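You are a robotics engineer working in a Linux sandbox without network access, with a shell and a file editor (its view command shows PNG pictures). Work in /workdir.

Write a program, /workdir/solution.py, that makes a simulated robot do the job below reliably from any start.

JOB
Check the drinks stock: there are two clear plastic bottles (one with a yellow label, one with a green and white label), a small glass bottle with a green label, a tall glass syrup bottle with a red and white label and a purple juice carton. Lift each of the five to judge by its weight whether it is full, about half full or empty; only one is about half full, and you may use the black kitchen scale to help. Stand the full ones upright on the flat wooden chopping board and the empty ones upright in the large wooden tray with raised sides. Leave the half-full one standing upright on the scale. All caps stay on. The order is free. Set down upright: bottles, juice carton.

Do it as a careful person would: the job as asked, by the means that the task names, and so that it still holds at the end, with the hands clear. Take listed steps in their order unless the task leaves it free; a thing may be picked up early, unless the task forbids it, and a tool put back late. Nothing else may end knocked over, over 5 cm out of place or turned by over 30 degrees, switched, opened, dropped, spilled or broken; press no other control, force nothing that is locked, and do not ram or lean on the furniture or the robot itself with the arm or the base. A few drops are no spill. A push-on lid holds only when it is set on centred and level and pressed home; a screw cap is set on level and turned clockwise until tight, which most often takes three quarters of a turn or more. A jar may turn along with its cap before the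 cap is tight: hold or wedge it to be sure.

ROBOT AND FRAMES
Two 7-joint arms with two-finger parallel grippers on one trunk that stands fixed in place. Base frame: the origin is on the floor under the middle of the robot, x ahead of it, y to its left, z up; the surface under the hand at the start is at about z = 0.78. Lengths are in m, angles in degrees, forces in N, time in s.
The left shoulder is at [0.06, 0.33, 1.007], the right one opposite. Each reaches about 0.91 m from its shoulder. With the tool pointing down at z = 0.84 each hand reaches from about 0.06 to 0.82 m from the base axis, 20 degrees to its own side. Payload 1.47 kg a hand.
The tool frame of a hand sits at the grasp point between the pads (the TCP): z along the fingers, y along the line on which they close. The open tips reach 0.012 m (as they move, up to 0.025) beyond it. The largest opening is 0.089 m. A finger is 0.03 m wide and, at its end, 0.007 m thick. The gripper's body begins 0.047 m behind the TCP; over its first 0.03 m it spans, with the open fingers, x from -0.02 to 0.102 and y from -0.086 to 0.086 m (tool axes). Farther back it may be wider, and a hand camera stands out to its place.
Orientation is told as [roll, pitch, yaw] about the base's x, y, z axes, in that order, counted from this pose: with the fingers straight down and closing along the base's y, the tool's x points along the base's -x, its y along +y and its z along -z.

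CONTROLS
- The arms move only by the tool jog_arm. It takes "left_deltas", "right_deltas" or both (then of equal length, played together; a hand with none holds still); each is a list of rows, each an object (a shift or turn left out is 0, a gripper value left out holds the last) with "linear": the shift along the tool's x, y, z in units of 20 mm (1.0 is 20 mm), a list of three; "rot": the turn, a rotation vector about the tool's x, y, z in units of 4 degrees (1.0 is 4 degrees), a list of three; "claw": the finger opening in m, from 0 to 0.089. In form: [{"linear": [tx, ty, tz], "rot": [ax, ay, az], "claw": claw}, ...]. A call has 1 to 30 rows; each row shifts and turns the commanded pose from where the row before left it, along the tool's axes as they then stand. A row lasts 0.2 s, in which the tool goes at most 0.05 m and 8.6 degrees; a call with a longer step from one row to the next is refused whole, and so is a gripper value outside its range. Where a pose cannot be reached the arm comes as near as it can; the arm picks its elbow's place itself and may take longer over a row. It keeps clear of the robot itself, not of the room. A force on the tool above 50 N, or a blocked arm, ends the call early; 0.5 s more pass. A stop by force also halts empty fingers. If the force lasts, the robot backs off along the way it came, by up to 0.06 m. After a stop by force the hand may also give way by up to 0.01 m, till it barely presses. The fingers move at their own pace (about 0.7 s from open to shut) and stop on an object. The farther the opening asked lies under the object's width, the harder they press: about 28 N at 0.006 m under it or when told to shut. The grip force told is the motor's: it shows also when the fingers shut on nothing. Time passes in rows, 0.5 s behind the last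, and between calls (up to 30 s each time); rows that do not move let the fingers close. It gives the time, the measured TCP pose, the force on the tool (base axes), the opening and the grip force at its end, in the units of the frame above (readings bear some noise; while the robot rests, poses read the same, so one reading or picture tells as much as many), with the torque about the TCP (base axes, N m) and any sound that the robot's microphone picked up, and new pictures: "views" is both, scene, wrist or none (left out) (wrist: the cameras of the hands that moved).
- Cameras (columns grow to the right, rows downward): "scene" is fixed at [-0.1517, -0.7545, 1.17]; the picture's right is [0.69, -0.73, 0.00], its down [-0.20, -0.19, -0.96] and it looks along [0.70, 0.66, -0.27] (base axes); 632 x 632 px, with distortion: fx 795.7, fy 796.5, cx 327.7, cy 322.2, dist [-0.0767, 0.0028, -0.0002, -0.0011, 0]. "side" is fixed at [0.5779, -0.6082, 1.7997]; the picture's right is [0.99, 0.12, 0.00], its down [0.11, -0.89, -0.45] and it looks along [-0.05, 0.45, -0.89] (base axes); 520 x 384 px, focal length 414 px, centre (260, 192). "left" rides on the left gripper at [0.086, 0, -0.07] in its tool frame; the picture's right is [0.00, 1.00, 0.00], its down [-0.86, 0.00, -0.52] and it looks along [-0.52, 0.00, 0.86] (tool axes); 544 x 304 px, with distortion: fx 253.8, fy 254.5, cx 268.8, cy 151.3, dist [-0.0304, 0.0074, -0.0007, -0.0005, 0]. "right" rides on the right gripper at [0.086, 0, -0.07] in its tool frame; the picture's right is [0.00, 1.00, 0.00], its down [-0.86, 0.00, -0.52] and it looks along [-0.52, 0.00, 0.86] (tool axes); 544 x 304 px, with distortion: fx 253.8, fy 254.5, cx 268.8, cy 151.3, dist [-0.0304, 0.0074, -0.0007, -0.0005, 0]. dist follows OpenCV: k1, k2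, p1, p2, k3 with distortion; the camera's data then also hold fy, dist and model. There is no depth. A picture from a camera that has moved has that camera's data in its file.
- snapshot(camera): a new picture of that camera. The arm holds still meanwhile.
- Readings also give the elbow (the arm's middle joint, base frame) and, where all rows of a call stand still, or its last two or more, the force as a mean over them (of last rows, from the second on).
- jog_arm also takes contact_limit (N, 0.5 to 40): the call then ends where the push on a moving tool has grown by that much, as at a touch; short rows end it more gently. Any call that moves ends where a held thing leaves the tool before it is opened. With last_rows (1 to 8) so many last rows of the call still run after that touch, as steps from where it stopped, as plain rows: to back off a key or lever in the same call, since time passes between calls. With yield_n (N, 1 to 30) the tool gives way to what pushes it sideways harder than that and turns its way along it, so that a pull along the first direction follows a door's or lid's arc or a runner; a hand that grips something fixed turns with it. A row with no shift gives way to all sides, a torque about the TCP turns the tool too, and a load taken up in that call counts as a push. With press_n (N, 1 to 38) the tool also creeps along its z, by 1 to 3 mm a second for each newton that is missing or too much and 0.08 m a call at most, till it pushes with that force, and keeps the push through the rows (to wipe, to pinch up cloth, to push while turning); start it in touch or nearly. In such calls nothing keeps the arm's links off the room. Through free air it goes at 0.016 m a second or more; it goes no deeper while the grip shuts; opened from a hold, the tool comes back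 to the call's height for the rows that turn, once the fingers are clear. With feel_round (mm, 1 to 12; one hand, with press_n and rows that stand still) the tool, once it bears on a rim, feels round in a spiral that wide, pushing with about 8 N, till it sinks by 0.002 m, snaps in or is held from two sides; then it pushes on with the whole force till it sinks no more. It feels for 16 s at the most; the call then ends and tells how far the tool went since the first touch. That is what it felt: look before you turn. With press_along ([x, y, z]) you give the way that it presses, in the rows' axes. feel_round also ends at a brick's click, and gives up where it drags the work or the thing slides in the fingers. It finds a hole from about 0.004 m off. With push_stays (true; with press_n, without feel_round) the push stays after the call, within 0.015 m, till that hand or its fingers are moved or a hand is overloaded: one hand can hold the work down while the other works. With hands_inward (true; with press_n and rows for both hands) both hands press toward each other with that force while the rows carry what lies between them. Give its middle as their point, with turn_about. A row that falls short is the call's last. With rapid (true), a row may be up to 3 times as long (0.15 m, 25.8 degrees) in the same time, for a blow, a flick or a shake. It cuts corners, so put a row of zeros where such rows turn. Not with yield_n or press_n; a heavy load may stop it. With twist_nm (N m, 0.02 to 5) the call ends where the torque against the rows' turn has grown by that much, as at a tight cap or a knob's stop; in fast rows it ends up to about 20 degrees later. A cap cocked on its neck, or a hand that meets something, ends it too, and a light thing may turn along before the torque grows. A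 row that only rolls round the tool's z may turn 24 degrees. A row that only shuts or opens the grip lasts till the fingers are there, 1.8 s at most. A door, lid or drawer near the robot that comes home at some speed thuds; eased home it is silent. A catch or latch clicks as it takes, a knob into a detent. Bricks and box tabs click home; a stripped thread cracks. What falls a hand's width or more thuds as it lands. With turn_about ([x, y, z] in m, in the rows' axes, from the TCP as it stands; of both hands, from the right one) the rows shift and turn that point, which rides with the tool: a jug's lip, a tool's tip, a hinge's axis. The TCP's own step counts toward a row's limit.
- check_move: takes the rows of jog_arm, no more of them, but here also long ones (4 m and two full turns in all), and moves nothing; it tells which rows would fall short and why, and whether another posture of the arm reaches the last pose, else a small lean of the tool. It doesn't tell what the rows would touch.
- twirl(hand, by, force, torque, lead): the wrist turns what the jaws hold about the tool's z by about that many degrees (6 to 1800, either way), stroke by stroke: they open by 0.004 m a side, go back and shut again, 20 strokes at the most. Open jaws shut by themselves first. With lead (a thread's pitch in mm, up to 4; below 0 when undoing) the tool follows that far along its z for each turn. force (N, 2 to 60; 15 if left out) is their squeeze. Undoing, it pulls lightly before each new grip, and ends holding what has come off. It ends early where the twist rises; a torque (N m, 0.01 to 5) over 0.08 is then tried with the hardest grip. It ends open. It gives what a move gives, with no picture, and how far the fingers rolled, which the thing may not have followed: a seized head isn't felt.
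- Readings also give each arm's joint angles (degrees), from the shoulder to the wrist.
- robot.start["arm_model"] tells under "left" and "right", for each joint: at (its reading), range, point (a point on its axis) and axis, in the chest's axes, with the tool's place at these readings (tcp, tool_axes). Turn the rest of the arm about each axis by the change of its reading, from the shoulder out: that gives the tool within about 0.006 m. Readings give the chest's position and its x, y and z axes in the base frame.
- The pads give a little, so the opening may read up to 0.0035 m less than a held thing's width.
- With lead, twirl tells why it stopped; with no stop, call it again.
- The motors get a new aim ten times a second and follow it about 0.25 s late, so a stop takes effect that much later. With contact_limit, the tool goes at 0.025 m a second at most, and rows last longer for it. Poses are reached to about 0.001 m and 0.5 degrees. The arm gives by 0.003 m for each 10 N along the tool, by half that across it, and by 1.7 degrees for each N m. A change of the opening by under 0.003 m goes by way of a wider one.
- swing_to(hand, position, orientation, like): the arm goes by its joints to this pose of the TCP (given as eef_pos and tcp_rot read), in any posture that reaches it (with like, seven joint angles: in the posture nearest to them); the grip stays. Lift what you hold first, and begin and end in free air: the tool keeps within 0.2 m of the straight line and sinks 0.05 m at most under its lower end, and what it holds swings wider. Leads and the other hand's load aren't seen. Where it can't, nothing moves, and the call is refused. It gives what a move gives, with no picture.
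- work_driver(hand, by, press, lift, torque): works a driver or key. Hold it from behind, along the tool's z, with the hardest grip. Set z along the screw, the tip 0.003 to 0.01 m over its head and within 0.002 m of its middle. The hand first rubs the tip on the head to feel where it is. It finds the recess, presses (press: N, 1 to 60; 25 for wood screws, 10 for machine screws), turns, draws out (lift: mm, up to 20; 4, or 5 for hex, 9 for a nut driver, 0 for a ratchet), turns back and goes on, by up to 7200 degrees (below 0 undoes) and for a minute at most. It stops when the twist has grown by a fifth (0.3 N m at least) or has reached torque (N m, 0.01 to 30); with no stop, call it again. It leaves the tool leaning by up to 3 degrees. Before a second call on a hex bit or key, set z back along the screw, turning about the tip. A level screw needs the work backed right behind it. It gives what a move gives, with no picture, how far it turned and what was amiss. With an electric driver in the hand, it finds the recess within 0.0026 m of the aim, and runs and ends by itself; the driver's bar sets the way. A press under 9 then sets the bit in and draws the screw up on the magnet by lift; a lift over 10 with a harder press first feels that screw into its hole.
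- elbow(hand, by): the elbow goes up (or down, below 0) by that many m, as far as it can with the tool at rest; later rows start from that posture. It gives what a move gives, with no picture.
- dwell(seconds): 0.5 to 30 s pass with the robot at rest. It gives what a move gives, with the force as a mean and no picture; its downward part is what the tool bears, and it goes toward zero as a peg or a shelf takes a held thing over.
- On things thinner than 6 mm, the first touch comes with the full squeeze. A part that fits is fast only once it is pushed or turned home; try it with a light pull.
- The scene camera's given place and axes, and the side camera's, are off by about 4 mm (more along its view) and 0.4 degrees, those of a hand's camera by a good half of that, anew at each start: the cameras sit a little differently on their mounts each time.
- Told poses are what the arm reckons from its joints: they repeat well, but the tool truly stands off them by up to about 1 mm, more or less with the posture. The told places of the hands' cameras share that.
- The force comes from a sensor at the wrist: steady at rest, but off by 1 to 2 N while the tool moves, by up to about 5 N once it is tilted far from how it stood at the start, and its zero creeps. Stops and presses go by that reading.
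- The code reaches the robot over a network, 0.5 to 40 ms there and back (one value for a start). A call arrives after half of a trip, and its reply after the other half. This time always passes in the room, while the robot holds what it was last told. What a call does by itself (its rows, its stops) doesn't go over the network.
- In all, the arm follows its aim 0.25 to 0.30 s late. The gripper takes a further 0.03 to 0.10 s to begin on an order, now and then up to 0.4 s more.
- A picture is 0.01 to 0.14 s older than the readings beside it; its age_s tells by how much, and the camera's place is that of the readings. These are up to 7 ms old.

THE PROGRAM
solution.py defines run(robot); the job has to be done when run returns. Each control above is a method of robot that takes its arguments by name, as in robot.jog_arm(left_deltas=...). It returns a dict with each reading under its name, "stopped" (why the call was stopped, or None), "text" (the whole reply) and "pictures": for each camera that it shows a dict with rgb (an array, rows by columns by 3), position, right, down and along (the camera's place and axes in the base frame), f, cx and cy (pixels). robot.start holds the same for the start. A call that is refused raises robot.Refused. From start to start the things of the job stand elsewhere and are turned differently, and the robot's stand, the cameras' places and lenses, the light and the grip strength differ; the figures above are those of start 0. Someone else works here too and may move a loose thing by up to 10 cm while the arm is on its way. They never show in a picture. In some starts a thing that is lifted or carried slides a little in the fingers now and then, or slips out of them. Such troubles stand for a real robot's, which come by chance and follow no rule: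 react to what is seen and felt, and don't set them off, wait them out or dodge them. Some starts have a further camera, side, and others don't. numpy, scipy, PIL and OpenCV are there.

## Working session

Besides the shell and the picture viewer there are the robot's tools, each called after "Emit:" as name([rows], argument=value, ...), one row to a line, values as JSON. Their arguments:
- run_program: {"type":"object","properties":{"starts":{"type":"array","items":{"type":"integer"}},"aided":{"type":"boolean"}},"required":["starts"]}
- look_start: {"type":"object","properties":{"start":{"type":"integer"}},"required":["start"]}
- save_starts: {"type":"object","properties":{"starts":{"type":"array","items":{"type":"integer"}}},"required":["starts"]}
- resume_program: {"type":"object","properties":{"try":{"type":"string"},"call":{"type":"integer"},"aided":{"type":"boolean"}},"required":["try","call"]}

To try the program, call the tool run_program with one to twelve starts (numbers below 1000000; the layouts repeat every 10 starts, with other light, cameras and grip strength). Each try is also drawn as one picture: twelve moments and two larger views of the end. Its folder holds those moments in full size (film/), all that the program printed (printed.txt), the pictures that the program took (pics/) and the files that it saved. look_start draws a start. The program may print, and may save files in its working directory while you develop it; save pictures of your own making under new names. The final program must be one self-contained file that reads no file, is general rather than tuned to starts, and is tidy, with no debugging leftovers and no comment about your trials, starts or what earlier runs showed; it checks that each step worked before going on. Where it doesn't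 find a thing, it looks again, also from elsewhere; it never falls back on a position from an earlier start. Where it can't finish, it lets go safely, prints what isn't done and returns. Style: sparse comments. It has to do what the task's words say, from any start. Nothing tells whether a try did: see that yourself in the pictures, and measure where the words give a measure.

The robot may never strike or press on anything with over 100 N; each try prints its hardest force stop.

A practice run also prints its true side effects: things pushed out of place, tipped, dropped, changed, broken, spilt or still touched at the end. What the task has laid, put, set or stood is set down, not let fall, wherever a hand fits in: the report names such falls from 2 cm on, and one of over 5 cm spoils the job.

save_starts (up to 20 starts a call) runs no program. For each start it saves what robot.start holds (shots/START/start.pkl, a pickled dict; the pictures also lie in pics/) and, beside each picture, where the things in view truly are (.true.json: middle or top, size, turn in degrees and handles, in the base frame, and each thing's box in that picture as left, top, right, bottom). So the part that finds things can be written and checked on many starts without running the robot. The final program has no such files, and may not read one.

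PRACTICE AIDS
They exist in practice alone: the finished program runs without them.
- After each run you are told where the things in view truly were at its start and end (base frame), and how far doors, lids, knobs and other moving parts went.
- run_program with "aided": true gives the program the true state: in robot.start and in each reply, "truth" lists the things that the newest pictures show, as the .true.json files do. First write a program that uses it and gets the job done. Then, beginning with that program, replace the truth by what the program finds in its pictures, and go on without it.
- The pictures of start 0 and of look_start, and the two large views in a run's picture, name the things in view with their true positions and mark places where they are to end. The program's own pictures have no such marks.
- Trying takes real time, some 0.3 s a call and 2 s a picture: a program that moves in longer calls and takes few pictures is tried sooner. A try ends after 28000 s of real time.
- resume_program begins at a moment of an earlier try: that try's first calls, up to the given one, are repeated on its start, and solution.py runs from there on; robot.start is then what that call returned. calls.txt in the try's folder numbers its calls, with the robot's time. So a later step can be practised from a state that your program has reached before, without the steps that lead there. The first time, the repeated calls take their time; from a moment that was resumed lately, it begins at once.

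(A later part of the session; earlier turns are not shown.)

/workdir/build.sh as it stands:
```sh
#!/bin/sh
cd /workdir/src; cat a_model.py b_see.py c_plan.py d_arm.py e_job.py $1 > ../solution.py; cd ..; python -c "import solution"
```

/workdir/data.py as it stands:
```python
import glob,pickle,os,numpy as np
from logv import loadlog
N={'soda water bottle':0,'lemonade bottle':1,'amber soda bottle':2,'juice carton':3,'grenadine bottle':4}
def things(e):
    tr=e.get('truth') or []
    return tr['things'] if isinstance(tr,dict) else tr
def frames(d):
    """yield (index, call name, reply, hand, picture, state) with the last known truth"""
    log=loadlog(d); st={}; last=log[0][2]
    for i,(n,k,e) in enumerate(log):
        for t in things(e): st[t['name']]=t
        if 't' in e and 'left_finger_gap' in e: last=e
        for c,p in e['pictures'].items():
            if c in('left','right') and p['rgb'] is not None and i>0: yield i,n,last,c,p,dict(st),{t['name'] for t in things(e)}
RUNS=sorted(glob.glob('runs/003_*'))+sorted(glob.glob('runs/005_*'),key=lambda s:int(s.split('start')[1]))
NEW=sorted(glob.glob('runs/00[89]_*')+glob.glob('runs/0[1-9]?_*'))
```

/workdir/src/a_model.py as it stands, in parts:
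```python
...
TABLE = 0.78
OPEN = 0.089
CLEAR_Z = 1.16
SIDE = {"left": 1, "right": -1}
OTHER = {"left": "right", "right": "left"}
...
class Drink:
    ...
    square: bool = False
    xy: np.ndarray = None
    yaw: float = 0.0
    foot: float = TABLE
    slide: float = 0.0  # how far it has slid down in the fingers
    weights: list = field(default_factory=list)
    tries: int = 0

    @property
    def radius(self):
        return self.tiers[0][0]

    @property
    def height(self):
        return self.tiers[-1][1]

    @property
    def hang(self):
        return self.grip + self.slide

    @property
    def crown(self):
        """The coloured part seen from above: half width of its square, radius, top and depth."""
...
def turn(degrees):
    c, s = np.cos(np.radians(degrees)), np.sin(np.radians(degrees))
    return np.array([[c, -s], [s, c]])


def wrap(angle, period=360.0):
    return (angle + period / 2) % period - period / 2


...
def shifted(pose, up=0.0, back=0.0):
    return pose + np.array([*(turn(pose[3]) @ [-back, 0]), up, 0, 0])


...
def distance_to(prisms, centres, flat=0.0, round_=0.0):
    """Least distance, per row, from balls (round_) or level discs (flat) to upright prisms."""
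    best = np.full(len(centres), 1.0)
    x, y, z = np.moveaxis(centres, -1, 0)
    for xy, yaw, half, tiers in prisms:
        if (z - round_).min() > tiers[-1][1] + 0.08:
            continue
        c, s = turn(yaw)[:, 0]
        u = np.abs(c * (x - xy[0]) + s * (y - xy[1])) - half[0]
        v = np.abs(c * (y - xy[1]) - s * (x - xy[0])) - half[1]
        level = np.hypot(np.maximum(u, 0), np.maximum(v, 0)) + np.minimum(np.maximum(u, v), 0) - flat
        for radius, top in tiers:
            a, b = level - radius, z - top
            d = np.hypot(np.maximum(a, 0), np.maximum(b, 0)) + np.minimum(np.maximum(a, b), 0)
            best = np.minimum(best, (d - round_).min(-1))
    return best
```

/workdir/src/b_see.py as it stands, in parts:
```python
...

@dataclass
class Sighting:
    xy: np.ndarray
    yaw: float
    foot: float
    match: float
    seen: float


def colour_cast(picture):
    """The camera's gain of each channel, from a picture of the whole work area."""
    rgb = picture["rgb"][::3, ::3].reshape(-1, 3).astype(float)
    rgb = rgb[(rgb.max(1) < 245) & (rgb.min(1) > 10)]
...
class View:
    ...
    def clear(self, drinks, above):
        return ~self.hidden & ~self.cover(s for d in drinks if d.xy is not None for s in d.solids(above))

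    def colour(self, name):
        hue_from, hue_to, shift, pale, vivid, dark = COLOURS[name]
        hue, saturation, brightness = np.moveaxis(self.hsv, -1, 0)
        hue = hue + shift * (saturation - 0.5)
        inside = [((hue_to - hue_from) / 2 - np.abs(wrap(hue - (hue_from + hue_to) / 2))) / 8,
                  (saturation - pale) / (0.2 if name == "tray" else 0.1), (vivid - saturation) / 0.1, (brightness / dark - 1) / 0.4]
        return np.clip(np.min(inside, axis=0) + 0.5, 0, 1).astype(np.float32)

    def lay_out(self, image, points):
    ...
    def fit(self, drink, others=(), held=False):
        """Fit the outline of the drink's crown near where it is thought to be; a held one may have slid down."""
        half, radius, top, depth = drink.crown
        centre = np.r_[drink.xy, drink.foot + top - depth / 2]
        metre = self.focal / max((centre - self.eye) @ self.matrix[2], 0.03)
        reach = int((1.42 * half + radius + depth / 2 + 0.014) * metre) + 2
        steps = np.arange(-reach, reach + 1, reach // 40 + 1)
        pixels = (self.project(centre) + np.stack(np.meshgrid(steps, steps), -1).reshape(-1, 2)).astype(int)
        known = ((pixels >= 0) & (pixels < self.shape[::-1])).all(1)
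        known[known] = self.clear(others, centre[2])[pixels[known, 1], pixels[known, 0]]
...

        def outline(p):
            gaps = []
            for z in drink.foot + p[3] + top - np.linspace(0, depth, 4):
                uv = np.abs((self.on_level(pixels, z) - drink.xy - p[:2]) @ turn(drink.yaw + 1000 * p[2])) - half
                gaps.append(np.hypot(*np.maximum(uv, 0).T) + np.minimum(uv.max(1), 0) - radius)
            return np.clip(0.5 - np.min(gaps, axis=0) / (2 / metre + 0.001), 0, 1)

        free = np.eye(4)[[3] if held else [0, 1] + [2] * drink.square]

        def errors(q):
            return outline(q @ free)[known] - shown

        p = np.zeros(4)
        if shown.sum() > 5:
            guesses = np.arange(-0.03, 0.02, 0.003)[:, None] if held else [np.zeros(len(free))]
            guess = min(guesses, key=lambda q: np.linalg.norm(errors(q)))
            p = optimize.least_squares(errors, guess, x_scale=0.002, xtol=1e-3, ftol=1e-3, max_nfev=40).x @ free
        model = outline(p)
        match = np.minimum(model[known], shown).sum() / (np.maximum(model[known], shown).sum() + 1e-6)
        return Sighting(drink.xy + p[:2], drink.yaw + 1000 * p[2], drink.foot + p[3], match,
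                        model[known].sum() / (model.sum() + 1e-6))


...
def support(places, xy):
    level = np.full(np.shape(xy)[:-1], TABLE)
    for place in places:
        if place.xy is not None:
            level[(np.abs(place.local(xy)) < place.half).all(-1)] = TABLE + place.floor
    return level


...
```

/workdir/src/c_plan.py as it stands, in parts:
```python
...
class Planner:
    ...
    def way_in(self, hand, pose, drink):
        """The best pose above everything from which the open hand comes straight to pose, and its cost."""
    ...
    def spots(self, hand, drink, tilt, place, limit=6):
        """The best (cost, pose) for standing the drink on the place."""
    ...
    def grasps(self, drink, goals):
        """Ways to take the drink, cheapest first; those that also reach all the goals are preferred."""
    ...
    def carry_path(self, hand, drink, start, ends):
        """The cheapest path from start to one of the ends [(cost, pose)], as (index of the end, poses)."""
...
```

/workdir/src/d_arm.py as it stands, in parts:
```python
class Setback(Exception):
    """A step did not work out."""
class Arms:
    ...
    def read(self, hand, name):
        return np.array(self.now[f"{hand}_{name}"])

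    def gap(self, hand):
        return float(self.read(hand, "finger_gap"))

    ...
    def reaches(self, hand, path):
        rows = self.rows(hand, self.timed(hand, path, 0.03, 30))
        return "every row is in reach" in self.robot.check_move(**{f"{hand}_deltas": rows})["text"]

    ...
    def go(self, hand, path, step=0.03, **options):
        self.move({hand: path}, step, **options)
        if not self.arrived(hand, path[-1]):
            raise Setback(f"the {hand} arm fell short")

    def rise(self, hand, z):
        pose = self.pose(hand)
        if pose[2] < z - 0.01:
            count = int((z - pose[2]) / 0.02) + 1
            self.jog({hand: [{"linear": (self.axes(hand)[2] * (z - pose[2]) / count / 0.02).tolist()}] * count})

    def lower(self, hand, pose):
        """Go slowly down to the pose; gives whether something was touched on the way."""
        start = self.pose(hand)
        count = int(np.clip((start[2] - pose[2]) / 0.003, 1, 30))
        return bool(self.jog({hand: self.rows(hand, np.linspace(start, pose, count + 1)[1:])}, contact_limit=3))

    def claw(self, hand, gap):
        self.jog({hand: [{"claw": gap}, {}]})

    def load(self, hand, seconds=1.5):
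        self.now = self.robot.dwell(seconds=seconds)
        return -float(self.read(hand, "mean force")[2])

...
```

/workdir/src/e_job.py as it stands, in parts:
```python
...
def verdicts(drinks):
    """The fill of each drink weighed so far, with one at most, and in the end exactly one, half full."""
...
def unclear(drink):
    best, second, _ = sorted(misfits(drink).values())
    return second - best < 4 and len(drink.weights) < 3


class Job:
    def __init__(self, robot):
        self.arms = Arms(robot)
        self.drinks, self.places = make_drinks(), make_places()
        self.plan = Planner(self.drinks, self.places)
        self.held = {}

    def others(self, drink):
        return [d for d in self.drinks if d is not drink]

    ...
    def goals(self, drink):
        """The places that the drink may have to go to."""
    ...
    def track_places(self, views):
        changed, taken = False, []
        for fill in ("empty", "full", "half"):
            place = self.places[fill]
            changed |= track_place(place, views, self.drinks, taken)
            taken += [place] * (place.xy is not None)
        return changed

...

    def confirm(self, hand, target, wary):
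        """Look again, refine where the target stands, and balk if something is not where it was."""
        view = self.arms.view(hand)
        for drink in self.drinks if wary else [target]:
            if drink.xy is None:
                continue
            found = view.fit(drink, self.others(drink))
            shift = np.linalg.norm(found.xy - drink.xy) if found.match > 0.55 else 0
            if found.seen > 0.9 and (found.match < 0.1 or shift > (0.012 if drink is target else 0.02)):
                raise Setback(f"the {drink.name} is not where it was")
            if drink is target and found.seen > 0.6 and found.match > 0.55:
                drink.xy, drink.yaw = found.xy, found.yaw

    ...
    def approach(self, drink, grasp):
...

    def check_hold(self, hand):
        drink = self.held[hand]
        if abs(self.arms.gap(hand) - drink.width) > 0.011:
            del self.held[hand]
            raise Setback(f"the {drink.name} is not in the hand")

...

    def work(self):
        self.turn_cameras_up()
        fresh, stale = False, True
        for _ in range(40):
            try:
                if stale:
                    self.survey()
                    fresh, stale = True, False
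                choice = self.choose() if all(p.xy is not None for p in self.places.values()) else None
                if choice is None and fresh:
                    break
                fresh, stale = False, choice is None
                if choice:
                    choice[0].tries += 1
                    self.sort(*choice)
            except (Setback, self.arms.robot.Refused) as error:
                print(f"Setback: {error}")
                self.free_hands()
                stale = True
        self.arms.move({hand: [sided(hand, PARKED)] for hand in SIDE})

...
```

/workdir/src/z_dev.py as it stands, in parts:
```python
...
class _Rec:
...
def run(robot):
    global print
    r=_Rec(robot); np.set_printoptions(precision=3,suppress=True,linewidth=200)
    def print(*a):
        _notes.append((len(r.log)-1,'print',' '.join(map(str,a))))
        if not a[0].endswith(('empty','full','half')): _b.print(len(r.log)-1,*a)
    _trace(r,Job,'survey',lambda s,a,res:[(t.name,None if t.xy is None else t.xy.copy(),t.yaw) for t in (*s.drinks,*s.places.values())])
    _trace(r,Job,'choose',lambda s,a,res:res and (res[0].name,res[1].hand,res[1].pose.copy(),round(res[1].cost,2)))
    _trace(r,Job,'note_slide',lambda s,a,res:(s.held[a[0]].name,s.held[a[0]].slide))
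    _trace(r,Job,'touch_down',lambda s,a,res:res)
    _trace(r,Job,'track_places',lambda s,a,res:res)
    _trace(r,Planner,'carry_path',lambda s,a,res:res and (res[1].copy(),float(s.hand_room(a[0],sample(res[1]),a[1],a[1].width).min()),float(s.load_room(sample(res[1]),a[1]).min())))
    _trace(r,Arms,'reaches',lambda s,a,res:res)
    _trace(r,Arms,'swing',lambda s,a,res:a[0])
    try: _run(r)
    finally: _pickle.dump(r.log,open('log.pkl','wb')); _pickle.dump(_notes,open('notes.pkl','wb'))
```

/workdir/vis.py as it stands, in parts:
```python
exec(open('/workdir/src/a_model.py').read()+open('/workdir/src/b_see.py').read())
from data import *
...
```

```bash
cd /workdir && python - <<'E'
s=open('src/b_see.py').read()
old=s[s.index("        free = np.eye(4)[[3] if held"):s.index("        model = outline(p)")]
new='''        def errors(p):
            return outline(p)[known] - shown

        p, free = np.zeros(4), np.eye(4)[:3 if drink.square else 2]
        if held:
            p = min(np.arange(-0.03, 0.02, 0.001)[:, None] * [0, 0, 0, 1], key=lambda p: np.linalg.norm(errors(p)))
        elif shown.sum() > 5:
            p = optimize.least_squares(lambda q: errors(q @ free), np.zeros(len(free)),
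                                       x_scale=0.002, xtol=1e-3, ftol=1e-3, max_nfev=40).x @ free
'''
s=s.replace(old,new)
s=s.replace('''        """Fit the outline of the drink's crown near where it is thought to be; a held one may have slid down."""''',
'''        """Fit the outline of the drink's crown near where it is thought to be: sideways, or in height if held."""''')
s=s.replace('''        inside = [((hue_to - hue_from) / 2 - np.abs(wrap(hue - (hue_from + hue_to) / 2))) / 8,
                  (saturation - pale) / (0.2 if name == "tray" else 0.1), (vivid - saturation) / 0.1, (brightness / dark - 1) / 0.4]
''','''        inside = [((hue_to - hue_from) / 2 - np.abs(wrap(hue - (hue_from + hue_to) / 2))) / 8,
                  (saturation - pale) / (0.2 if name == "tray" else 0.1), (vivid - saturation) / 0.1,
                  (brightness / dark - 1) / 0.4]
''')
open('src/b_see.py','w').write(s)

s=open('src/e_job.py').read()
s=s.replace('''class Job:
    def __init__(self, robot):''','''@dataclass
class Hold:
    hand: str
    drink: Drink
    origin: np.ndarray
    offset: tuple = (0.0, 0.0)  # the drink's place and turn in the hand
    twist: float = 0.0
    bias: float = 0.0  # the slide that the camera shows before any lifting


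class Job:
    def __init__(self, robot):''')
s=s.replace("        self.held = {}\n","        self.hold = None\n")
s=s.replace('''    def confirm(self, hand, target, wary):
        """Look again, refine where the target stands, and balk if something is not where it was."""
        view = self.arms.view(hand)
        for drink in self.drinks if wary else [target]:
''','''    def confirm(self, hand, target, wary, leeway=0.012):
        """Look again, refine where the target stands, and balk if something is not where it was."""
        view = self.arms.view(hand)
        for drink in self.drinks if wary else [target]:
''')
s=s.replace("shift > (0.012 if drink is target else 0.02)","shift > (leeway if drink is target else 0.02)")
a=s.index("    def check_hold(self, hand):"); b=s.index("    def work(self):")
s=s[:a]+'''    def check_hold(self):
        hand, drink = self.hold.hand, self.hold.drink
        if abs(self.arms.gap(hand) - drink.width) > 0.011:
            self.hold = None
            raise Setback(f"the {drink.name} is not in the hand")

    def seen_slide(self, view):
        hold, drink, pose = self.hold, self.hold.drink, self.arms.pose(self.hold.hand)
        drink.xy, drink.yaw = pose[:2] + turn(pose[3]) @ hold.offset, pose[3] + hold.twist
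        drink.foot = pose[2] - drink.hang
        found = view.fit(drink, held=True)
        return pose[2] - drink.grip - found.foot - hold.bias if found.match > 0.6 else drink.slide

    def note_slide(self, view):
        self.check_hold()
        self.hold.drink.slide = float(np.clip(self.seen_slide(view), 0, 0.03))

    def grip(self, hand, drink, origin):
        self.arms.claw(hand, 0.0)
        hold = self.hold = Hold(hand, drink, origin)
        self.check_hold()
        view, pose = self.arms.view(hand), self.arms.pose(hand)
        drink.xy, drink.yaw = pose[:2], pose[3]
        found = view.fit(drink)
        if found.match > 0.6:
            hold.offset, hold.twist = (found.xy - pose[:2]) @ turn(pose[3]), found.yaw - pose[3]
        hold.bias = self.seen_slide(view)

    def carry(self, spots):
        """Bring the held drink over one of the spots [(cost, pose)]; gives that pose, or None if there is no way."""
        arms, hand, drink = self.arms, self.hold.hand, self.hold.drink
        route = spots and self.plan.carry_path(hand, drink, arms.pose(hand), [(c, shifted(p, 0.04)) for c, p in spots])
        if not route or not arms.reaches(hand, route[1]):
            return None
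        arms.go(hand, route[1], 0.022)
        return spots[route[0]][1]

    def touch_down(self, pose):
        """Lower the held drink till it stands; gives how far above the pose that was."""
        arms, hand = self.arms, self.hold.hand
        for _ in range(4):
            before = arms.pose(hand)[2]
            touched = arms.lower(hand, shifted(pose, -0.025))
            self.check_hold()
            after = arms.pose(hand)[2]
            if touched and (after - pose[2] < 0.003 or before - after < 0.002):
                break
        return after - pose[2]

    def release(self):
        """Loosen, sink to where the fingers first held, so that no cap rests on them, open and rise."""
        arms, hand, drink = self.arms, self.hold.hand, self.hold.drink
        pose, self.hold = arms.pose(hand), None
        drink.xy, drink.yaw, drink.slide = pose[:2], pose[3], 0.0
        drink.foot = float(support(self.places.values(), drink.xy))
        arms.claw(hand, drink.width + 0.005)
        slide = pose[2] - drink.foot - drink.grip
        if 0.002 < slide < 0.03 and drink.grip < drink.height - 0.04:
            pose = shifted(pose, -slide)
            arms.lower(hand, pose)
        arms.open(hand)
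        hover, _ = self.plan.way_in(hand, pose, drink)
        arms.go(hand, [shifted(pose, CLEAR_Z - pose[2], 0.03) if hover is None else hover], 0.02)

    def deliver(self, place):
        """Stand the held drink on the place, following it if it has been moved; gives whether that was done."""
        arms, hand, drink, tilt = self.arms, self.hold.hand, self.hold.drink, self.hold.origin[4]
        for _ in range(3):
            end = self.carry(self.plan.spots(hand, drink, tilt, place, 12))
            if end is None:
                self.plan.shunned.append((drink, hand, tilt))
                break
            views = [arms.view(hand), arms.view(OTHER[hand])]
            self.note_slide(views[0])
            if not self.track_places(views):
                end[2] = TABLE + place.floor + drink.hang
                if self.touch_down(end) > 0.014:
                    raise Setback(f"something is in the way on the {place.name}")
                self.release()
                self.confirm(hand, drink, wary=False, leeway=0.02)
                return True
        return False

    def put_back(self):
        arms, hand, drink = self.arms, self.hold.hand, self.hold.drink
        end = shifted(self.hold.origin, drink.slide)
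        if np.linalg.norm(arms.pose(hand)[:2] - end[:2]) > 0.01:
            arms.rise(hand, arms.pose(hand)[2] + 0.02)
            if self.carry([(0, end)]) is None:
                end = arms.pose(hand)
                end[2] = TABLE + drink.hang
        self.touch_down(end)
        self.release()

    def sort(self, drink, grasp):
        arms, hand = self.arms, grasp.hand
        origin = self.approach(drink, grasp)
        zero = arms.load(hand)
        self.grip(hand, drink, origin)
        arms.go(hand, [shifted(origin, 0.035)], 0.01)
        weight = (arms.load(hand) - zero) / 9.81
        self.note_slide(arms.view(hand))
        if drink.slide < 0.027:
            drink.weights.append(weight)
            print(f"{drink.name}: {1000 * weight:.0f} g, {verdicts(self.drinks)[drink]}")
        firm = drink.slide < 0.009 or drink.tries > 2 or drink.grip < drink.height - 0.04
        if not (firm and drink.weights and not unclear(drink) and self.deliver(self.goals(drink)[0])):
            self.put_back()

    def free_hands(self):
        """Stand whatever is still held, then open the hands and lift them clear."""
        for _ in range(3):
            try:
                if self.hold:
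                    self.check_hold()
                    self.put_back()
            except (Setback, self.arms.robot.Refused) as error:
                print(f"Setback: {error}")
        if self.hold:
            self.arms.lower(self.hold.hand, shifted(self.arms.pose(self.hold.hand), -0.3))
            self.hold = None
        for hand in SIDE:
            self.arms.open(hand)
            self.arms.rise(hand, CLEAR_Z + 0.04)
        for drink in self.drinks:
            drink.slide = 0.0

'''+s[b:]
open('src/e_job.py','w').write(s)

s=open('src/d_arm.py').read()
s=s.replace('''    def load(self, hand, seconds=1.5):''','''    def open(self, hand):
        for _ in range(2):
            if self.gap(hand) < OPEN - 0.005:
                self.claw(hand, OPEN)

    def load(self, hand, seconds=1.5):''')
open('src/d_arm.py','w').write(s)
s=open('src/z_dev.py').read()
s=s.replace("(s.held[a[0]].name,s.held[a[0]].slide)","(s.hold.drink.name,s.hold.drink.slide)")
open('src/z_dev.py','w').write(s)
E
python t7.py; ./build.sh z_dev.py
```

```text
t21  |soda  m0.84 b-3 -1/0(0.84) -2/1(0.84) |lemon m0.92 b0 1/-0(0.91) 2/-0(0.95) |amber m0.94 b1 0/0(0.95) 1/0(0.94) |juice m0.91 b0 0/1(0.91) 1/0(0.84) |grena m0.95 b0 1/-1(0.93) 1/-0(0.94)
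t22  |soda  m0.96 b-1 0/-0(0.96) -1/0(0.92) |amber m0.95 b0 0/1(0.95) 1/0(0.95) |lemon m0.92 b-2 1/0(0.93) 0/1(0.88) |juice m0.94 b0 -1/0(0.94) -3/1(0.91) |grena m0.91 b-2 0/0(0.97) 0/0(0.95)
t20  |soda  m0.75 b-2 0/0(0.85) -1/0(0.55) |lemon m0.93 b-1 0/-0(0.94) -1/-0(0.91) |juice m0.95 b-3 -3/0(0.92) 8/6(0.87) |amber m0.93 b-1 -1/-0(0.93) 2/-0(0.91) |grena m0.88 b-2 2/-0(0.94) 0/-0(0.92)
t23  |soda  m0.96 b-1 0/-1(0.96) 1/-1(0.93) |lemon m0.97 b0 0/1(0.97) 0/0(0.97) |juice m0.94 b1 1/0(0.94) 8/2(0.88) |amber m0.95 b0 0/0(0.95) 0/3(0.93) |grena m0.94 b-1 9/10(0.93) 6/11(0.80)
t24  |soda  m0.97 b0 1/0(0.97) 3/1(0.96) |lemon m0.98 b0 0/0(0.98) 1/0(0.96) |juice m0.92 b3 0/1(0.90) -1/0(0.87) |amber m0.95 b1 1/1(0.96) 1/1(0.94) |grena m0.95 b0 1/-0(0.94) 3/1(0.89)
t25  |lemon m0.92 b-2 0/1(0.93) 1/1(0.92) |soda  m0.91 b-2 -1/1(0.90) 1/1(0.94) |juice m0.95 b1 3/0(0.94) 10/1(0.88) |amber m0.93 b-3 0/1(0.94) 2/1(0.93) |grena m0.91 b0 1/-1(0.92) 0/1(0.88)
t26  |soda  m0.94 b-2 1/0(0.95) -1/0(0.94) |lemon m0.93 b-2 0/0(0.93) -1/0(0.93) |juice m0.96 b0 24/23(0.95) 25/24(0.88) |amber m0.94 b0 0/-0(0.92) 13/12(0.93) |grena m0.83 b-2 1/0(0.87) 2/0(0.87)
t27  |lemon m0.94 b-2 0/0(0.96) 0/1(0.95) |juice m0.92 b-4 -1/-0(0.94) 7/7(0.85) |amber m0.95 b-1 1/-1(0.94) 0/-0(0.94) |soda  m0.91 b-6 -1/0(0.93) 0/1(0.91) |grena m0.89 b-2 17/11(0.89) 16/11(0.89)
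soda water bottle [-0.3  1.4  3. ]
lemonade bottle [-0.   0.8  2.1]
amber soda bottle [0.2 1.2 3.3]
juice carton [0.8 3.1 9.3]
grenadine bottle [1.  2.4 5.9]
```

```bash
cd /workdir && python - <<'E'
s=open('src/a_model.py').read()
s=s.replace('''    @property
    def crown(self):''','''    @property
    def necked(self):
        """Whether it is held well below the cap, which then keeps it from sliding out."""
        return self.grip < self.height - 0.04

    @property
    def crown(self):''')
s=s.replace("    return best\n\n\n\n","    return best\n\n\n")
open('src/a_model.py','w').write(s)
s=open('src/e_job.py').read()
s=s.replace("drink.grip < drink.height - 0.04","drink.necked")
open('src/e_job.py','w').write(s)
E
cat src/z_dev.py > src/z_inj.py; cat >> src/z_inj.py <<'E'

_survey=Job.survey; _choose=Job.choose; _n={'s':0,'c':0}
def _s(self):
    _survey(self); _n['s']+=1
def _c(self):
    rng=np.random.default_rng(int(abs(self.arms.robot.start['left_eef_pos'][0])*1e4)+_n['c']); _n['c']+=1
    a=rng.uniform(0,360); d=turn(a)@[rng.uniform(0.03,0.1),0]
    res=_choose(self)
    if res and _n['c'] in (1,5):
        dr=res[0]; old=dr.xy
        for a in rng.uniform(0,360,30):
            xy=old+turn(a)@d
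            if min(np.linalg.norm(xy-o.xy) for o in self.others(dr))>0.09 and support(self.places.values(),xy)==TABLE:
                dr.xy=xy; g=self.plan.grasps(dr,self.goals(dr))
                if g: print('INJECT drink',dr.name,xy-old); return dr,g[0]
        dr.xy=old
    if res and _n['c'] in (2,4,7):
        p=self.places[{'green':'full','purple':'full','red':'half','yellow':'empty'}[res[0].colour]]; p.xy=p.xy+d; p.yaw+=rng.uniform(-15,15); print('INJECT place',p.name,d)
    return res
Job.survey=_s; Job.choose=_c
E
./build.sh z_inj.py
```

```text
(no output)
```

Emit:
run_program(starts=[6,28,29,31], aided=true)

```text
start 6: the program ran to its end; ended at 338 s after 223 calls; force stops 0; side effects: none; picture: runs/011_start6/film.png
truly, at the start (base frame, m): soda water bottle middle [0.424, -0.068, 0.886], turned -126.0 degrees; tray top [0.545, -0.28, 0.789], turned 0.0 degrees; lemonade bottle middle [0.595, -0.048, 0.896], turned -45.0 degrees; amber soda bottle middle [0.701, 0.043, 0.862], turned -122.0 degrees; board top [0.42, 0.33, 0.796], turned -90.0 degrees; juice carton middle [0.69, -0.05, 0.896], turned -90.0 degrees; grenadine bottle middle [0.804, -0.052, 0.929], turned -31.0 degrees; kitchen scale pan top [0.438, 0.08, 0.798], turned -90.0 degrees; lid middle [0.424, -0.068, 0.99], turned -126.0 degrees; lid middle [0.595, -0.048, 1.008], turned -45.0 degrees; lid middle [0.69, -0.05, 1.011], turned -90.0 degrees; kitchen scale middle [0.42, 0.08, 0.789], turned -90.0 degrees; kitchen scale tare button middle [0.334, 0.025, 0.799], slid to -0.0 (shut 0.0, open 0.002); wooden board middle [0.42, 0.33, 0.788], turned -90.0 degrees; wooden tray middle [0.545, -0.28, 0.811], turned 0.0 degrees
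truly, at the end (base frame, m): soda water bottle middle [0.404, -0.341, 0.895], turned -126.0 degrees; tray top [0.545, -0.28, 0.789], turned 0.0 degrees; lemonade bottle middle [0.491, -0.244, 0.905], turned -46.0 degrees; amber soda bottle middle [0.377, 0.387, 0.878], turned -66.0 degrees; board top [0.42, 0.33, 0.796], turned -90.0 degrees; juice carton middle [0.428, 0.264, 0.912], turned -32.0 degrees; grenadine bottle middle [0.439, 0.082, 0.947], turned 1.0 degrees; kitchen scale pan top [0.438, 0.08, 0.798], turned -90.0 degrees; lid middle [0.404, -0.341, 0.999], turned -126.0 degrees; lid middle [0.428, 0.264, 1.027], turned -32.0 degrees; lid middle [0.491, -0.244, 1.017], turned -46.0 degrees
truly, parts that move: kitchen scale tare button slides from 0 (shut) to 2 (open) mm: -0 at the start, -0 to -0 on the way, -0 at the end; right table drawer slides from 0 (shut) to 320 (open) mm: 0 at the start, 0 to 0 on the way, 0 at the end; left table drawer slides from 0 (shut) to 320 (open) mm: 0 at the start, 0 to 0 on the way, 0 at the end
14 INJECT drink plastic bottle with the green label [-0.082 -0.04 ]
17 Setback: the plastic bottle with the green label is not where it was
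27 INJECT place tray [0.065 0.027]
74 INJECT place board [ 0.017 -0.076]
96 Setback: the small glass bottle is not where it was
106 INJECT drink plastic bottle with the green label [ 0.064 -0.033]
109 Setback: the plastic bottle with the green label is not where it was
141 Setback: the small glass bottle is not where it was
157 INJECT place tray [ 0.002 -0.042]
223 All five drinks stand where they belong.

start 28: the program ran to its end; ended at 294 s after 198 calls; force stops 0; side effects: none; picture: runs/011_start28/film.png
truly, at the start (base frame, m): soda water bottle middle [0.429, -0.106, 0.886], turned 87.0 degrees; tray top [0.568, -0.374, 0.789], turned 177.0 degrees; lemonade bottle middle [0.558, -0.113, 0.896], turned -118.0 degrees; amber soda bottle middle [0.703, 0.0, 0.862], turned 169.0 degrees; board top [0.42, 0.28, 0.796], turned -90.0 degrees; juice carton middle [0.652, -0.125, 0.896], turned 88.0 degrees; grenadine bottle middle [0.773, -0.15, 0.929], turned 98.0 degrees; kitchen scale pan top [0.438, 0.03, 0.798], turned -90.0 degrees; lid middle [0.429, -0.106, 0.99], turned 87.0 degrees; lid middle [0.558, -0.113, 1.008], turned -118.0 degrees; lid middle [0.652, -0.125, 1.011], turned 88.0 degrees; kitchen scale tare button middle [0.334, -0.025, 0.799], slid to -0.0 (shut 0.0, open 0.002); kitchen scale middle [0.42, 0.03, 0.789], turned -90.0 degrees; wooden board middle [0.42, 0.28, 0.788], turned -90.0 degrees; wooden tray middle [0.568, -0.374, 0.811], turned 177.0 degrees; lid middle [0.773, -0.15, 1.071], turned 98.0 degrees
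truly, at the end (base frame, m): soda water bottle middle [0.644, -0.42, 0.895], turned 46.0 degrees; tray top [0.568, -0.374, 0.789], turned 177.0 degrees; lemonade bottle middle [0.498, -0.333, 0.905], turned -112.0 degrees; amber soda bottle middle [0.422, 0.216, 0.878], turned 174.0 degrees; board top [0.42, 0.28, 0.796], turned -90.0 degrees; juice carton middle [0.424, 0.351, 0.912], turned 152.0 degrees; grenadine bottle middle [0.444, 0.033, 0.947], turned 126.0 degrees; kitchen scale pan top [0.438, 0.03, 0.798], turned -90.0 degrees; lid middle [0.424, 0.351, 1.027], turned 152.0 degrees; lid middle [0.498, -0.333, 1.017], turned -112.0 degrees; lid middle [0.644, -0.42, 0.999], turned 46.0 degrees
truly, parts that move: kitchen scale tare button slides from 0 (shut) to 2 (open) mm: -0 at the start, -0 to -0 on the way, -0 at the end; right table drawer slides from 0 (shut) to 320 (open) mm: 0 at the start, 0 to 0 on the way, 0 at the end
14 INJECT drink plastic bottle with the green label [-0.088 -0.04 ]
17 Setback: the plastic bottle with the green label is not where it was
27 INJECT place board [-0.016 -0.06 ]
75 INJECT place board [ 0.043 -0.006]
100 INJECT drink small glass bottle [-0.05  -0.032]
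104 Setback: the small glass bottle is not where it was
139 INJECT place board [-0.016  0.09 ]
198 All five drinks stand where they belong.

start 29: the program ran to its end; ended at 341 s after 210 calls; force stops 0; side effects: none; picture: runs/011_start29/film.png
truly, at the start (base frame, m): soda water bottle middle [0.282, -0.169, 0.886], turned -78.0 degrees; tray top [0.495, -0.38, 0.789], turned 0.0 degrees; lemonade bottle middle [0.54, -0.161, 0.896], turned 75.0 degrees; amber soda bottle middle [0.626, -0.051, 0.862], turned 145.0 degrees; board top [0.374, 0.289, 0.796], turned -81.0 degrees; juice carton middle [0.716, -0.176, 0.896], turned 93.0 degrees; grenadine bottle middle [0.762, -0.066, 0.929], turned -112.0 degrees; kitchen scale pan top [0.388, -0.02, 0.798], turned -90.0 degrees; lid middle [0.282, -0.169, 0.99], turned -78.0 degrees; lid middle [0.54, -0.161, 1.008], turned 75.0 degrees; kitchen scale middle [0.37, -0.02, 0.789], turned -90.0 degrees; kitchen scale tare button middle [0.284, -0.075, 0.799], slid to -0.0 (shut 0.0, open 0.002); wooden board middle [0.374, 0.289, 0.788], turned -81.0 degrees; lid middle [0.762, -0.066, 1.071], turned -112.0 degrees; lid middle [0.716, -0.176, 1.011], turned 93.0 degrees; teaspoon middle [0.673, 0.199, 0.845], turned -105.0 degrees
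truly, at the end (base frame, m): soda water bottle middle [0.402, -0.35, 0.895], turned -76.0 degrees; tray top [0.495, -0.38, 0.789], turned 0.0 degrees; lemonade bottle middle [0.565, -0.336, 0.905], turned 143.0 degrees; amber soda bottle middle [0.433, 0.22, 0.878], turned 174.0 degrees; board top [0.374, 0.289, 0.796], turned -81.0 degrees; juice carton middle [0.364, 0.355, 0.912], turned 156.0 degrees; grenadine bottle middle [0.388, -0.014, 0.947], turned -128.0 degrees; kitchen scale pan top [0.388, -0.02, 0.798], turned -90.0 degrees; lid middle [0.364, 0.355, 1.027], turned 156.0 degrees; lid middle [0.402, -0.35, 0.999], turned -76.0 degrees; lid middle [0.565, -0.336, 1.017], turned 143.0 degrees
truly, parts that move: kitchen scale tare button slides from 0 (shut) to 2 (open) mm: -0 at the start, -0 to -0 on the way, -0 at the end; right table drawer slides from 0 (shut) to 320 (open) mm: 0 at the start, 0 to 0 on the way, 0 at the end; left table drawer slides from 0 (shut) to 320 (open) mm: 0 at the start, 0 to 0 on the way, 0 at the end
14 INJECT drink plastic bottle with the yellow label [-0.016  0.096]
17 Setback: the plastic bottle with the yellow label is not where it was
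27 INJECT place tray [-0.025 -0.025]
73 INJECT place board [0.013 0.088]
89 INJECT drink plastic bottle with the yellow label [ 0.014 -0.053]
92 Setback: the plastic bottle with the yellow label is not where it was
130 INJECT place tray [0.024 0.046]
210 All five drinks stand where they belong.

start 31: the program ran to its end; ended at 298 s after 186 calls; force stops 0; side effects: none; picture: runs/011_start31/film.png
truly, at the start (base frame, m): soda water bottle middle [0.484, -0.112, 0.886], turned 56.0 degrees; tray top [0.595, -0.33, 0.789], turned 0.0 degrees; lemonade bottle middle [0.6, -0.11, 0.896], turned -90.0 degrees; amber soda bottle middle [0.684, -0.014, 0.862], turned 84.0 degrees; board top [0.476, 0.309, 0.796], turned 95.0 degrees; juice carton middle [0.842, -0.002, 0.896], turned 98.0 degrees; grenadine bottle middle [0.851, -0.106, 0.929], turned -75.0 degrees; kitchen scale pan top [0.488, 0.03, 0.798], turned -90.0 degrees; lid middle [0.484, -0.112, 0.99], turned 56.0 degrees; lid middle [0.6, -0.11, 1.008], turned -90.0 degrees; kitchen scale tare button middle [0.384, -0.025, 0.799], slid to -0.0 (shut 0.0, open 0.002); kitchen scale middle [0.47, 0.03, 0.789], turned -90.0 degrees; wooden board middle [0.476, 0.309, 0.788], turned 95.0 degrees; wooden tray middle [0.595, -0.33, 0.811], turned 0.0 degrees
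truly, at the end (base frame, m): soda water bottle middle [0.674, -0.282, 0.895], turned 57.0 degrees; tray top [0.595, -0.33, 0.789], turned 0.0 degrees; lemonade bottle middle [0.51, -0.285, 0.905], turned -105.0 degrees; amber soda bottle middle [0.485, 0.243, 0.878], turned 96.0 degrees; board top [0.476, 0.309, 0.796], turned 95.0 degrees; juice carton middle [0.477, 0.377, 0.912], turned 149.0 degrees; grenadine bottle middle [0.493, 0.038, 0.947], turned -81.0 degrees; kitchen scale pan top [0.488, 0.03, 0.798], turned -90.0 degrees; lid middle [0.477, 0.377, 1.027], turned 149.0 degrees; lid middle [0.51, -0.285, 1.017], turned -105.0 degrees
truly, parts that move: kitchen scale tare button slides from 0 (shut) to 2 (open) mm: -0 at the start, -0 to -0 on the way, -0 at the end; right table drawer slides from 0 (shut) to 320 (open) mm: 0 at the start, 0 to 0 on the way, 0 at the end
14 INJECT drink plastic bottle with the green label [-0.049 -0.016]
17 Setback: the plastic bottle with the green label is not where it was
27 INJECT place tray [ 0.009 -0.06 ]
76 INJECT place tray [ 0.096 -0.005]
92 INJECT drink juice carton [0.004 0.033]
95 Setback: the juice carton is not where it was
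127 INJECT place scale [-0.016 -0.028]
186 All five drinks stand where they belong.
```

```bash
cd /workdir && python rep.py runs/011_start{6,28,29,31} && python slides.py runs/011_start{6,28,29,31}
```

```text
== runs/011_start6 224 calls 338.4 s
 14 survey [3, 0, 2, 4, 3, 5, 0, 5] [14 INJECT drink PET green [-0.082 -0.04 ]]
 14 PET green l t40 c0.11 [17 Setback: the PET green is not where it was]
 27 survey [3, 0, 2, 4, 3, 5, 0, 5] [27 INJECT place tray [0.065 0.027]]
 27 PET yellow r t40 c0.22 sl1 W33g,empty path(up86 h48 l11) sl1 PLACEMOVED path(up36 h123 l26) sl0 td-0
 53 juice carton r t40 c0.26 sl0 W310g,full path(up85 h65 l23) sl2 td2 [74 INJECT place board [ 0.017 -0.076]]
 74 small glass l t40 c0.42 sl2 W345g,full path(up58 h26 l26) sl8 td-1 <94 TILT ('amber soda bottle', 10, [0.409, 0.181, 0.879])> [96 Setback: the small glass is not where it was] PLACEMOVED
 106 survey [3, 3, 13, 5, 1, 7, 0, 20] [106 INJECT drink PET green [ 0.064 -0.033]]
 106 PET green l t48 c0.29 [109 Setback: the PET green is not where it was]
 119 survey [3, 3, 13, 5, 3, 7, 0, 20]
 119 small glass r t40 c1.98 sl1 W356g,full path(up70 h9 l11) sl2 td-0 <137 TILT ('amber soda bottle', 9, [0.377, 0.4, 0.881])> [141 Setback: the small glass is not where it was]
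 157 survey [3, 3, 5, 5, 3, 7, 0, 20] [157 INJECT place tray [ 0.002 -0.042]]
 157 PET green l t40 c0.3 sl1 W28g,empty path(up86 h56 l25) sl0 PLACEMOVED path(up35 h55 l38) sl2 td-2
 183 syrup r t56 c0.16 sl0 W1078g,half path(up59 h73 l32) sl0 td2
 222 survey [5, 3, 5, 2, 1, 7, 0, 7]
== runs/011_start28 199 calls 293.5 s
 14 survey [1, 1, 0, 1, 1, 5, 0, 2] [14 INJECT drink PET green [-0.088 -0.04 ]]
 14 PET green l t40 c0.14 [17 Setback: the PET green is not where it was]
 27 survey [3, 1, 0, 1, 1, 5, 0, 2] [27 INJECT place board [-0.016 -0.06 ]]
 27 small glass l t40 c0.28 sl0 W351g,full path(up56 h56 l25) sl0 td-0
 49 PET yellow r t40 c0.3 sl0 W11g,empty path(up86 h44 l24) sl1 PLACEMOVED path(up37 h172 l38) sl1 td-1 [75 INJECT place board [ 0.043 -0.006]]
 75 juice carton r t40 c0.16 sl0 W313g,full path(up56 h78 l26) sl6 PLACEMOVED path(up41 h138 l34) sl5 td-5 [100 INJECT drink small glass [-0.05  -0.032]]
 100 small glass r t40 c0.05 swingr [104 Setback: the small glass is not where it was]
 117 survey [1, 2, 0, 3, 1, 4, 0, 2]
 117 PET green r t40 c0.63 sl0 W13g,empty path(up85 h56 l25) sl2 td-2 [139 INJECT place board [-0.016  0.09 ]]
 139 small glass r t40 c0.05 sl0 W378g,full path(up40 h21 l21) sl0 PLACEMOVED path(up35 h20 l21) sl2 td-2
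 164 syrup r t56 c0.16 sl1 W1070g,half path(up62 h96 l30) sl3 td-2
 197 survey [1, 2, 2, 3, 4, 3, 0, 2]
== runs/011_start29 211 calls 340.9 s
 14 survey [5, 4, 2, 2, 5, 1, 5, 0] [14 INJECT drink PET yellow [-0.016  0.096]]
 14 PET yellow r t40 c0.09 [17 Setback: the PET yellow is not where it was]
 27 survey [5, 4, 2, 2, 5, 1, 5, 0] [27 INJECT place tray [-0.025 -0.025]]
 27 PET green l t40 c0.21 sl0 W58g,empty path(up85 h126 l14) sl2 td-1
 49 juice carton r t40 c0.26 sl1 W319g,full path(up86 h55 l31) sl2 td-2 [73 INJECT place board [0.013 0.088]]
 73 small glass r t20 c0.37 sl1 W348g,full td-0 [89 INJECT drink PET yellow [ 0.014 -0.053]]
 89 PET yellow l t40 c0.5 [92 Setback: the PET yellow is not where it was] PLACEMOVED
 108 survey [2, 4, 1, 3, 2, 1, 5, 7]
 108 small glass l t20 c0.64 sl0 W348g,full path(up85 h48 l40) sl1 td0 [130 INJECT place tray [0.024 0.046]]
 130 PET yellow r t40 c0.21 sl0 W23g,empty NOPATH td0
 147 syrup l t56 c0.16 sl1 W1113g,half path(up62 h91 l31) sl1 PLACEMOVED path(up35 h182 l40) sl1 td-1
 173 PET yellow l t65 c1.25 sl1 W81g,empty path(up131 h34 l24) sl0 td0
 209 survey [2, 3, 1, 3, 1, 1, 5, 8]
== runs/011_start31 187 calls 297.8 s
 14 survey [3, 4, 1, 1, 3, 4, 5, 5] [14 INJECT drink PET green [-0.049 -0.016]]
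 14 PET green l t40 c0.09 [17 Setback: the PET green is not where it was]
 27 survey [3, 4, 1, 1, 3, 4, 5, 5] [27 INJECT place tray [ 0.009 -0.06 ]]
 27 PET yellow l t40 c0.09 sl0 W53g,empty path(up85 h82 l28) sl0 PLACEMOVED path(up35 h113 l40) sl0 td0
 53 small glass r t40 c0.21 sl0 W358g,full path(up86 h67 l36) sl2 td-1 [76 INJECT place tray [ 0.096 -0.005]]
 76 PET green r t48 c0.17 sl0 W35g,empty NOPATH td0 [92 INJECT drink juice carton [0.004 0.033]]
 92 juice carton l t65 c1.09 [95 Setback: the juice carton is not where it was] PLACEMOVED
 105 survey [2, 2, 2, 2, 3, 4, 5, 6]
 105 PET green l t73 c0.71 sl0 W27g,empty path(up85 h54 l26) sl0 td0 [127 INJECT place scale [-0.016 -0.028]]
 127 syrup r t56 c1.32 sl0 W1093g,half path(up58 h47 l25) sl0 PLACEMOVED path(up37 h202 l38) sl1 td-0
 154 juice carton r t56 c0.66 sl0 W310g,full path(up190 h27 l23) sl5 td-2
 185 survey [2, 2, 2, 3, 4, 4, 8, 6]
011_start6 lemon[0, 1, 0, 0, 0, 0, 0, 0, 0, 0, 0, -1, 0] juice[0, 1, 0, 0, 0, 5, 5, 5, 4] amber[0, 1, 0, 0, 0, 5, 5, 5, 4] <<94 MOVED amber soda bottle [ 0.     0.011 -0.001]>> amber[0, 1, 0, 0, 0, 1, 1, 1, 0] soda[0, 0, 0, 0, 0, 0, 0, 0, 1, 1, 1, 1, 0] grena[0, 0, 0, 0, 0, 2, 2, 2, 2]
011_start28 amber[0, 0, 0, 0, 0, 0, 0, 0, 0] lemon[0, 0, 0, 0, 0, 0, 0, 0, 0, 0, 0, 0, 0] juice[0, 0, 1, 1, 1, 0, 0, 0, 0, 0, 0, 0, 0] soda[0, 1, 0, 0, 0, 0, 0, 0, 0] amber[0, 1, 1, 1, 1, 1, 1, 1, 1, 0, 0, 0, 0] grena[0, 0, 0, 0, 0, 0, 0, 0, 0]
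011_start29 soda[0, 0, 0, 0, 0, 2, 2, 2, 1] juice[0, 1, 1, 1, 1, 1, 1, 1, 1, 0] amber[0, 0, 1, 1, 0] amber[0, 0, 1, 1, 1, 1, 1, 1, 1] lemon[0, 0, 0, 0, 0] grena[0, 0, 0, 0, 0, 0, 0, -1, 0, 0, 0, 0, 0] lemon[0, 0, 0, 0, 0, 0, 0, 0, 0]
011_start31 lemon[0, 1, 0, 0, 0, 0, 0, 0, 1, 1, 1, 1, 0] amber[0, 1, 0, 0, 0, 0, 0, 0, 0] soda[0, 0, 0, 0, 0] soda[0, -1, -1, -1, -1, 0, 0, 0, -1] grena[0, 0, 0, 0, 0, 0, 0, 0, 0, 0, 0, 0, 0] juice[0, 0, 1, 1, 1, 1, 3, 3, 3, 3]
```

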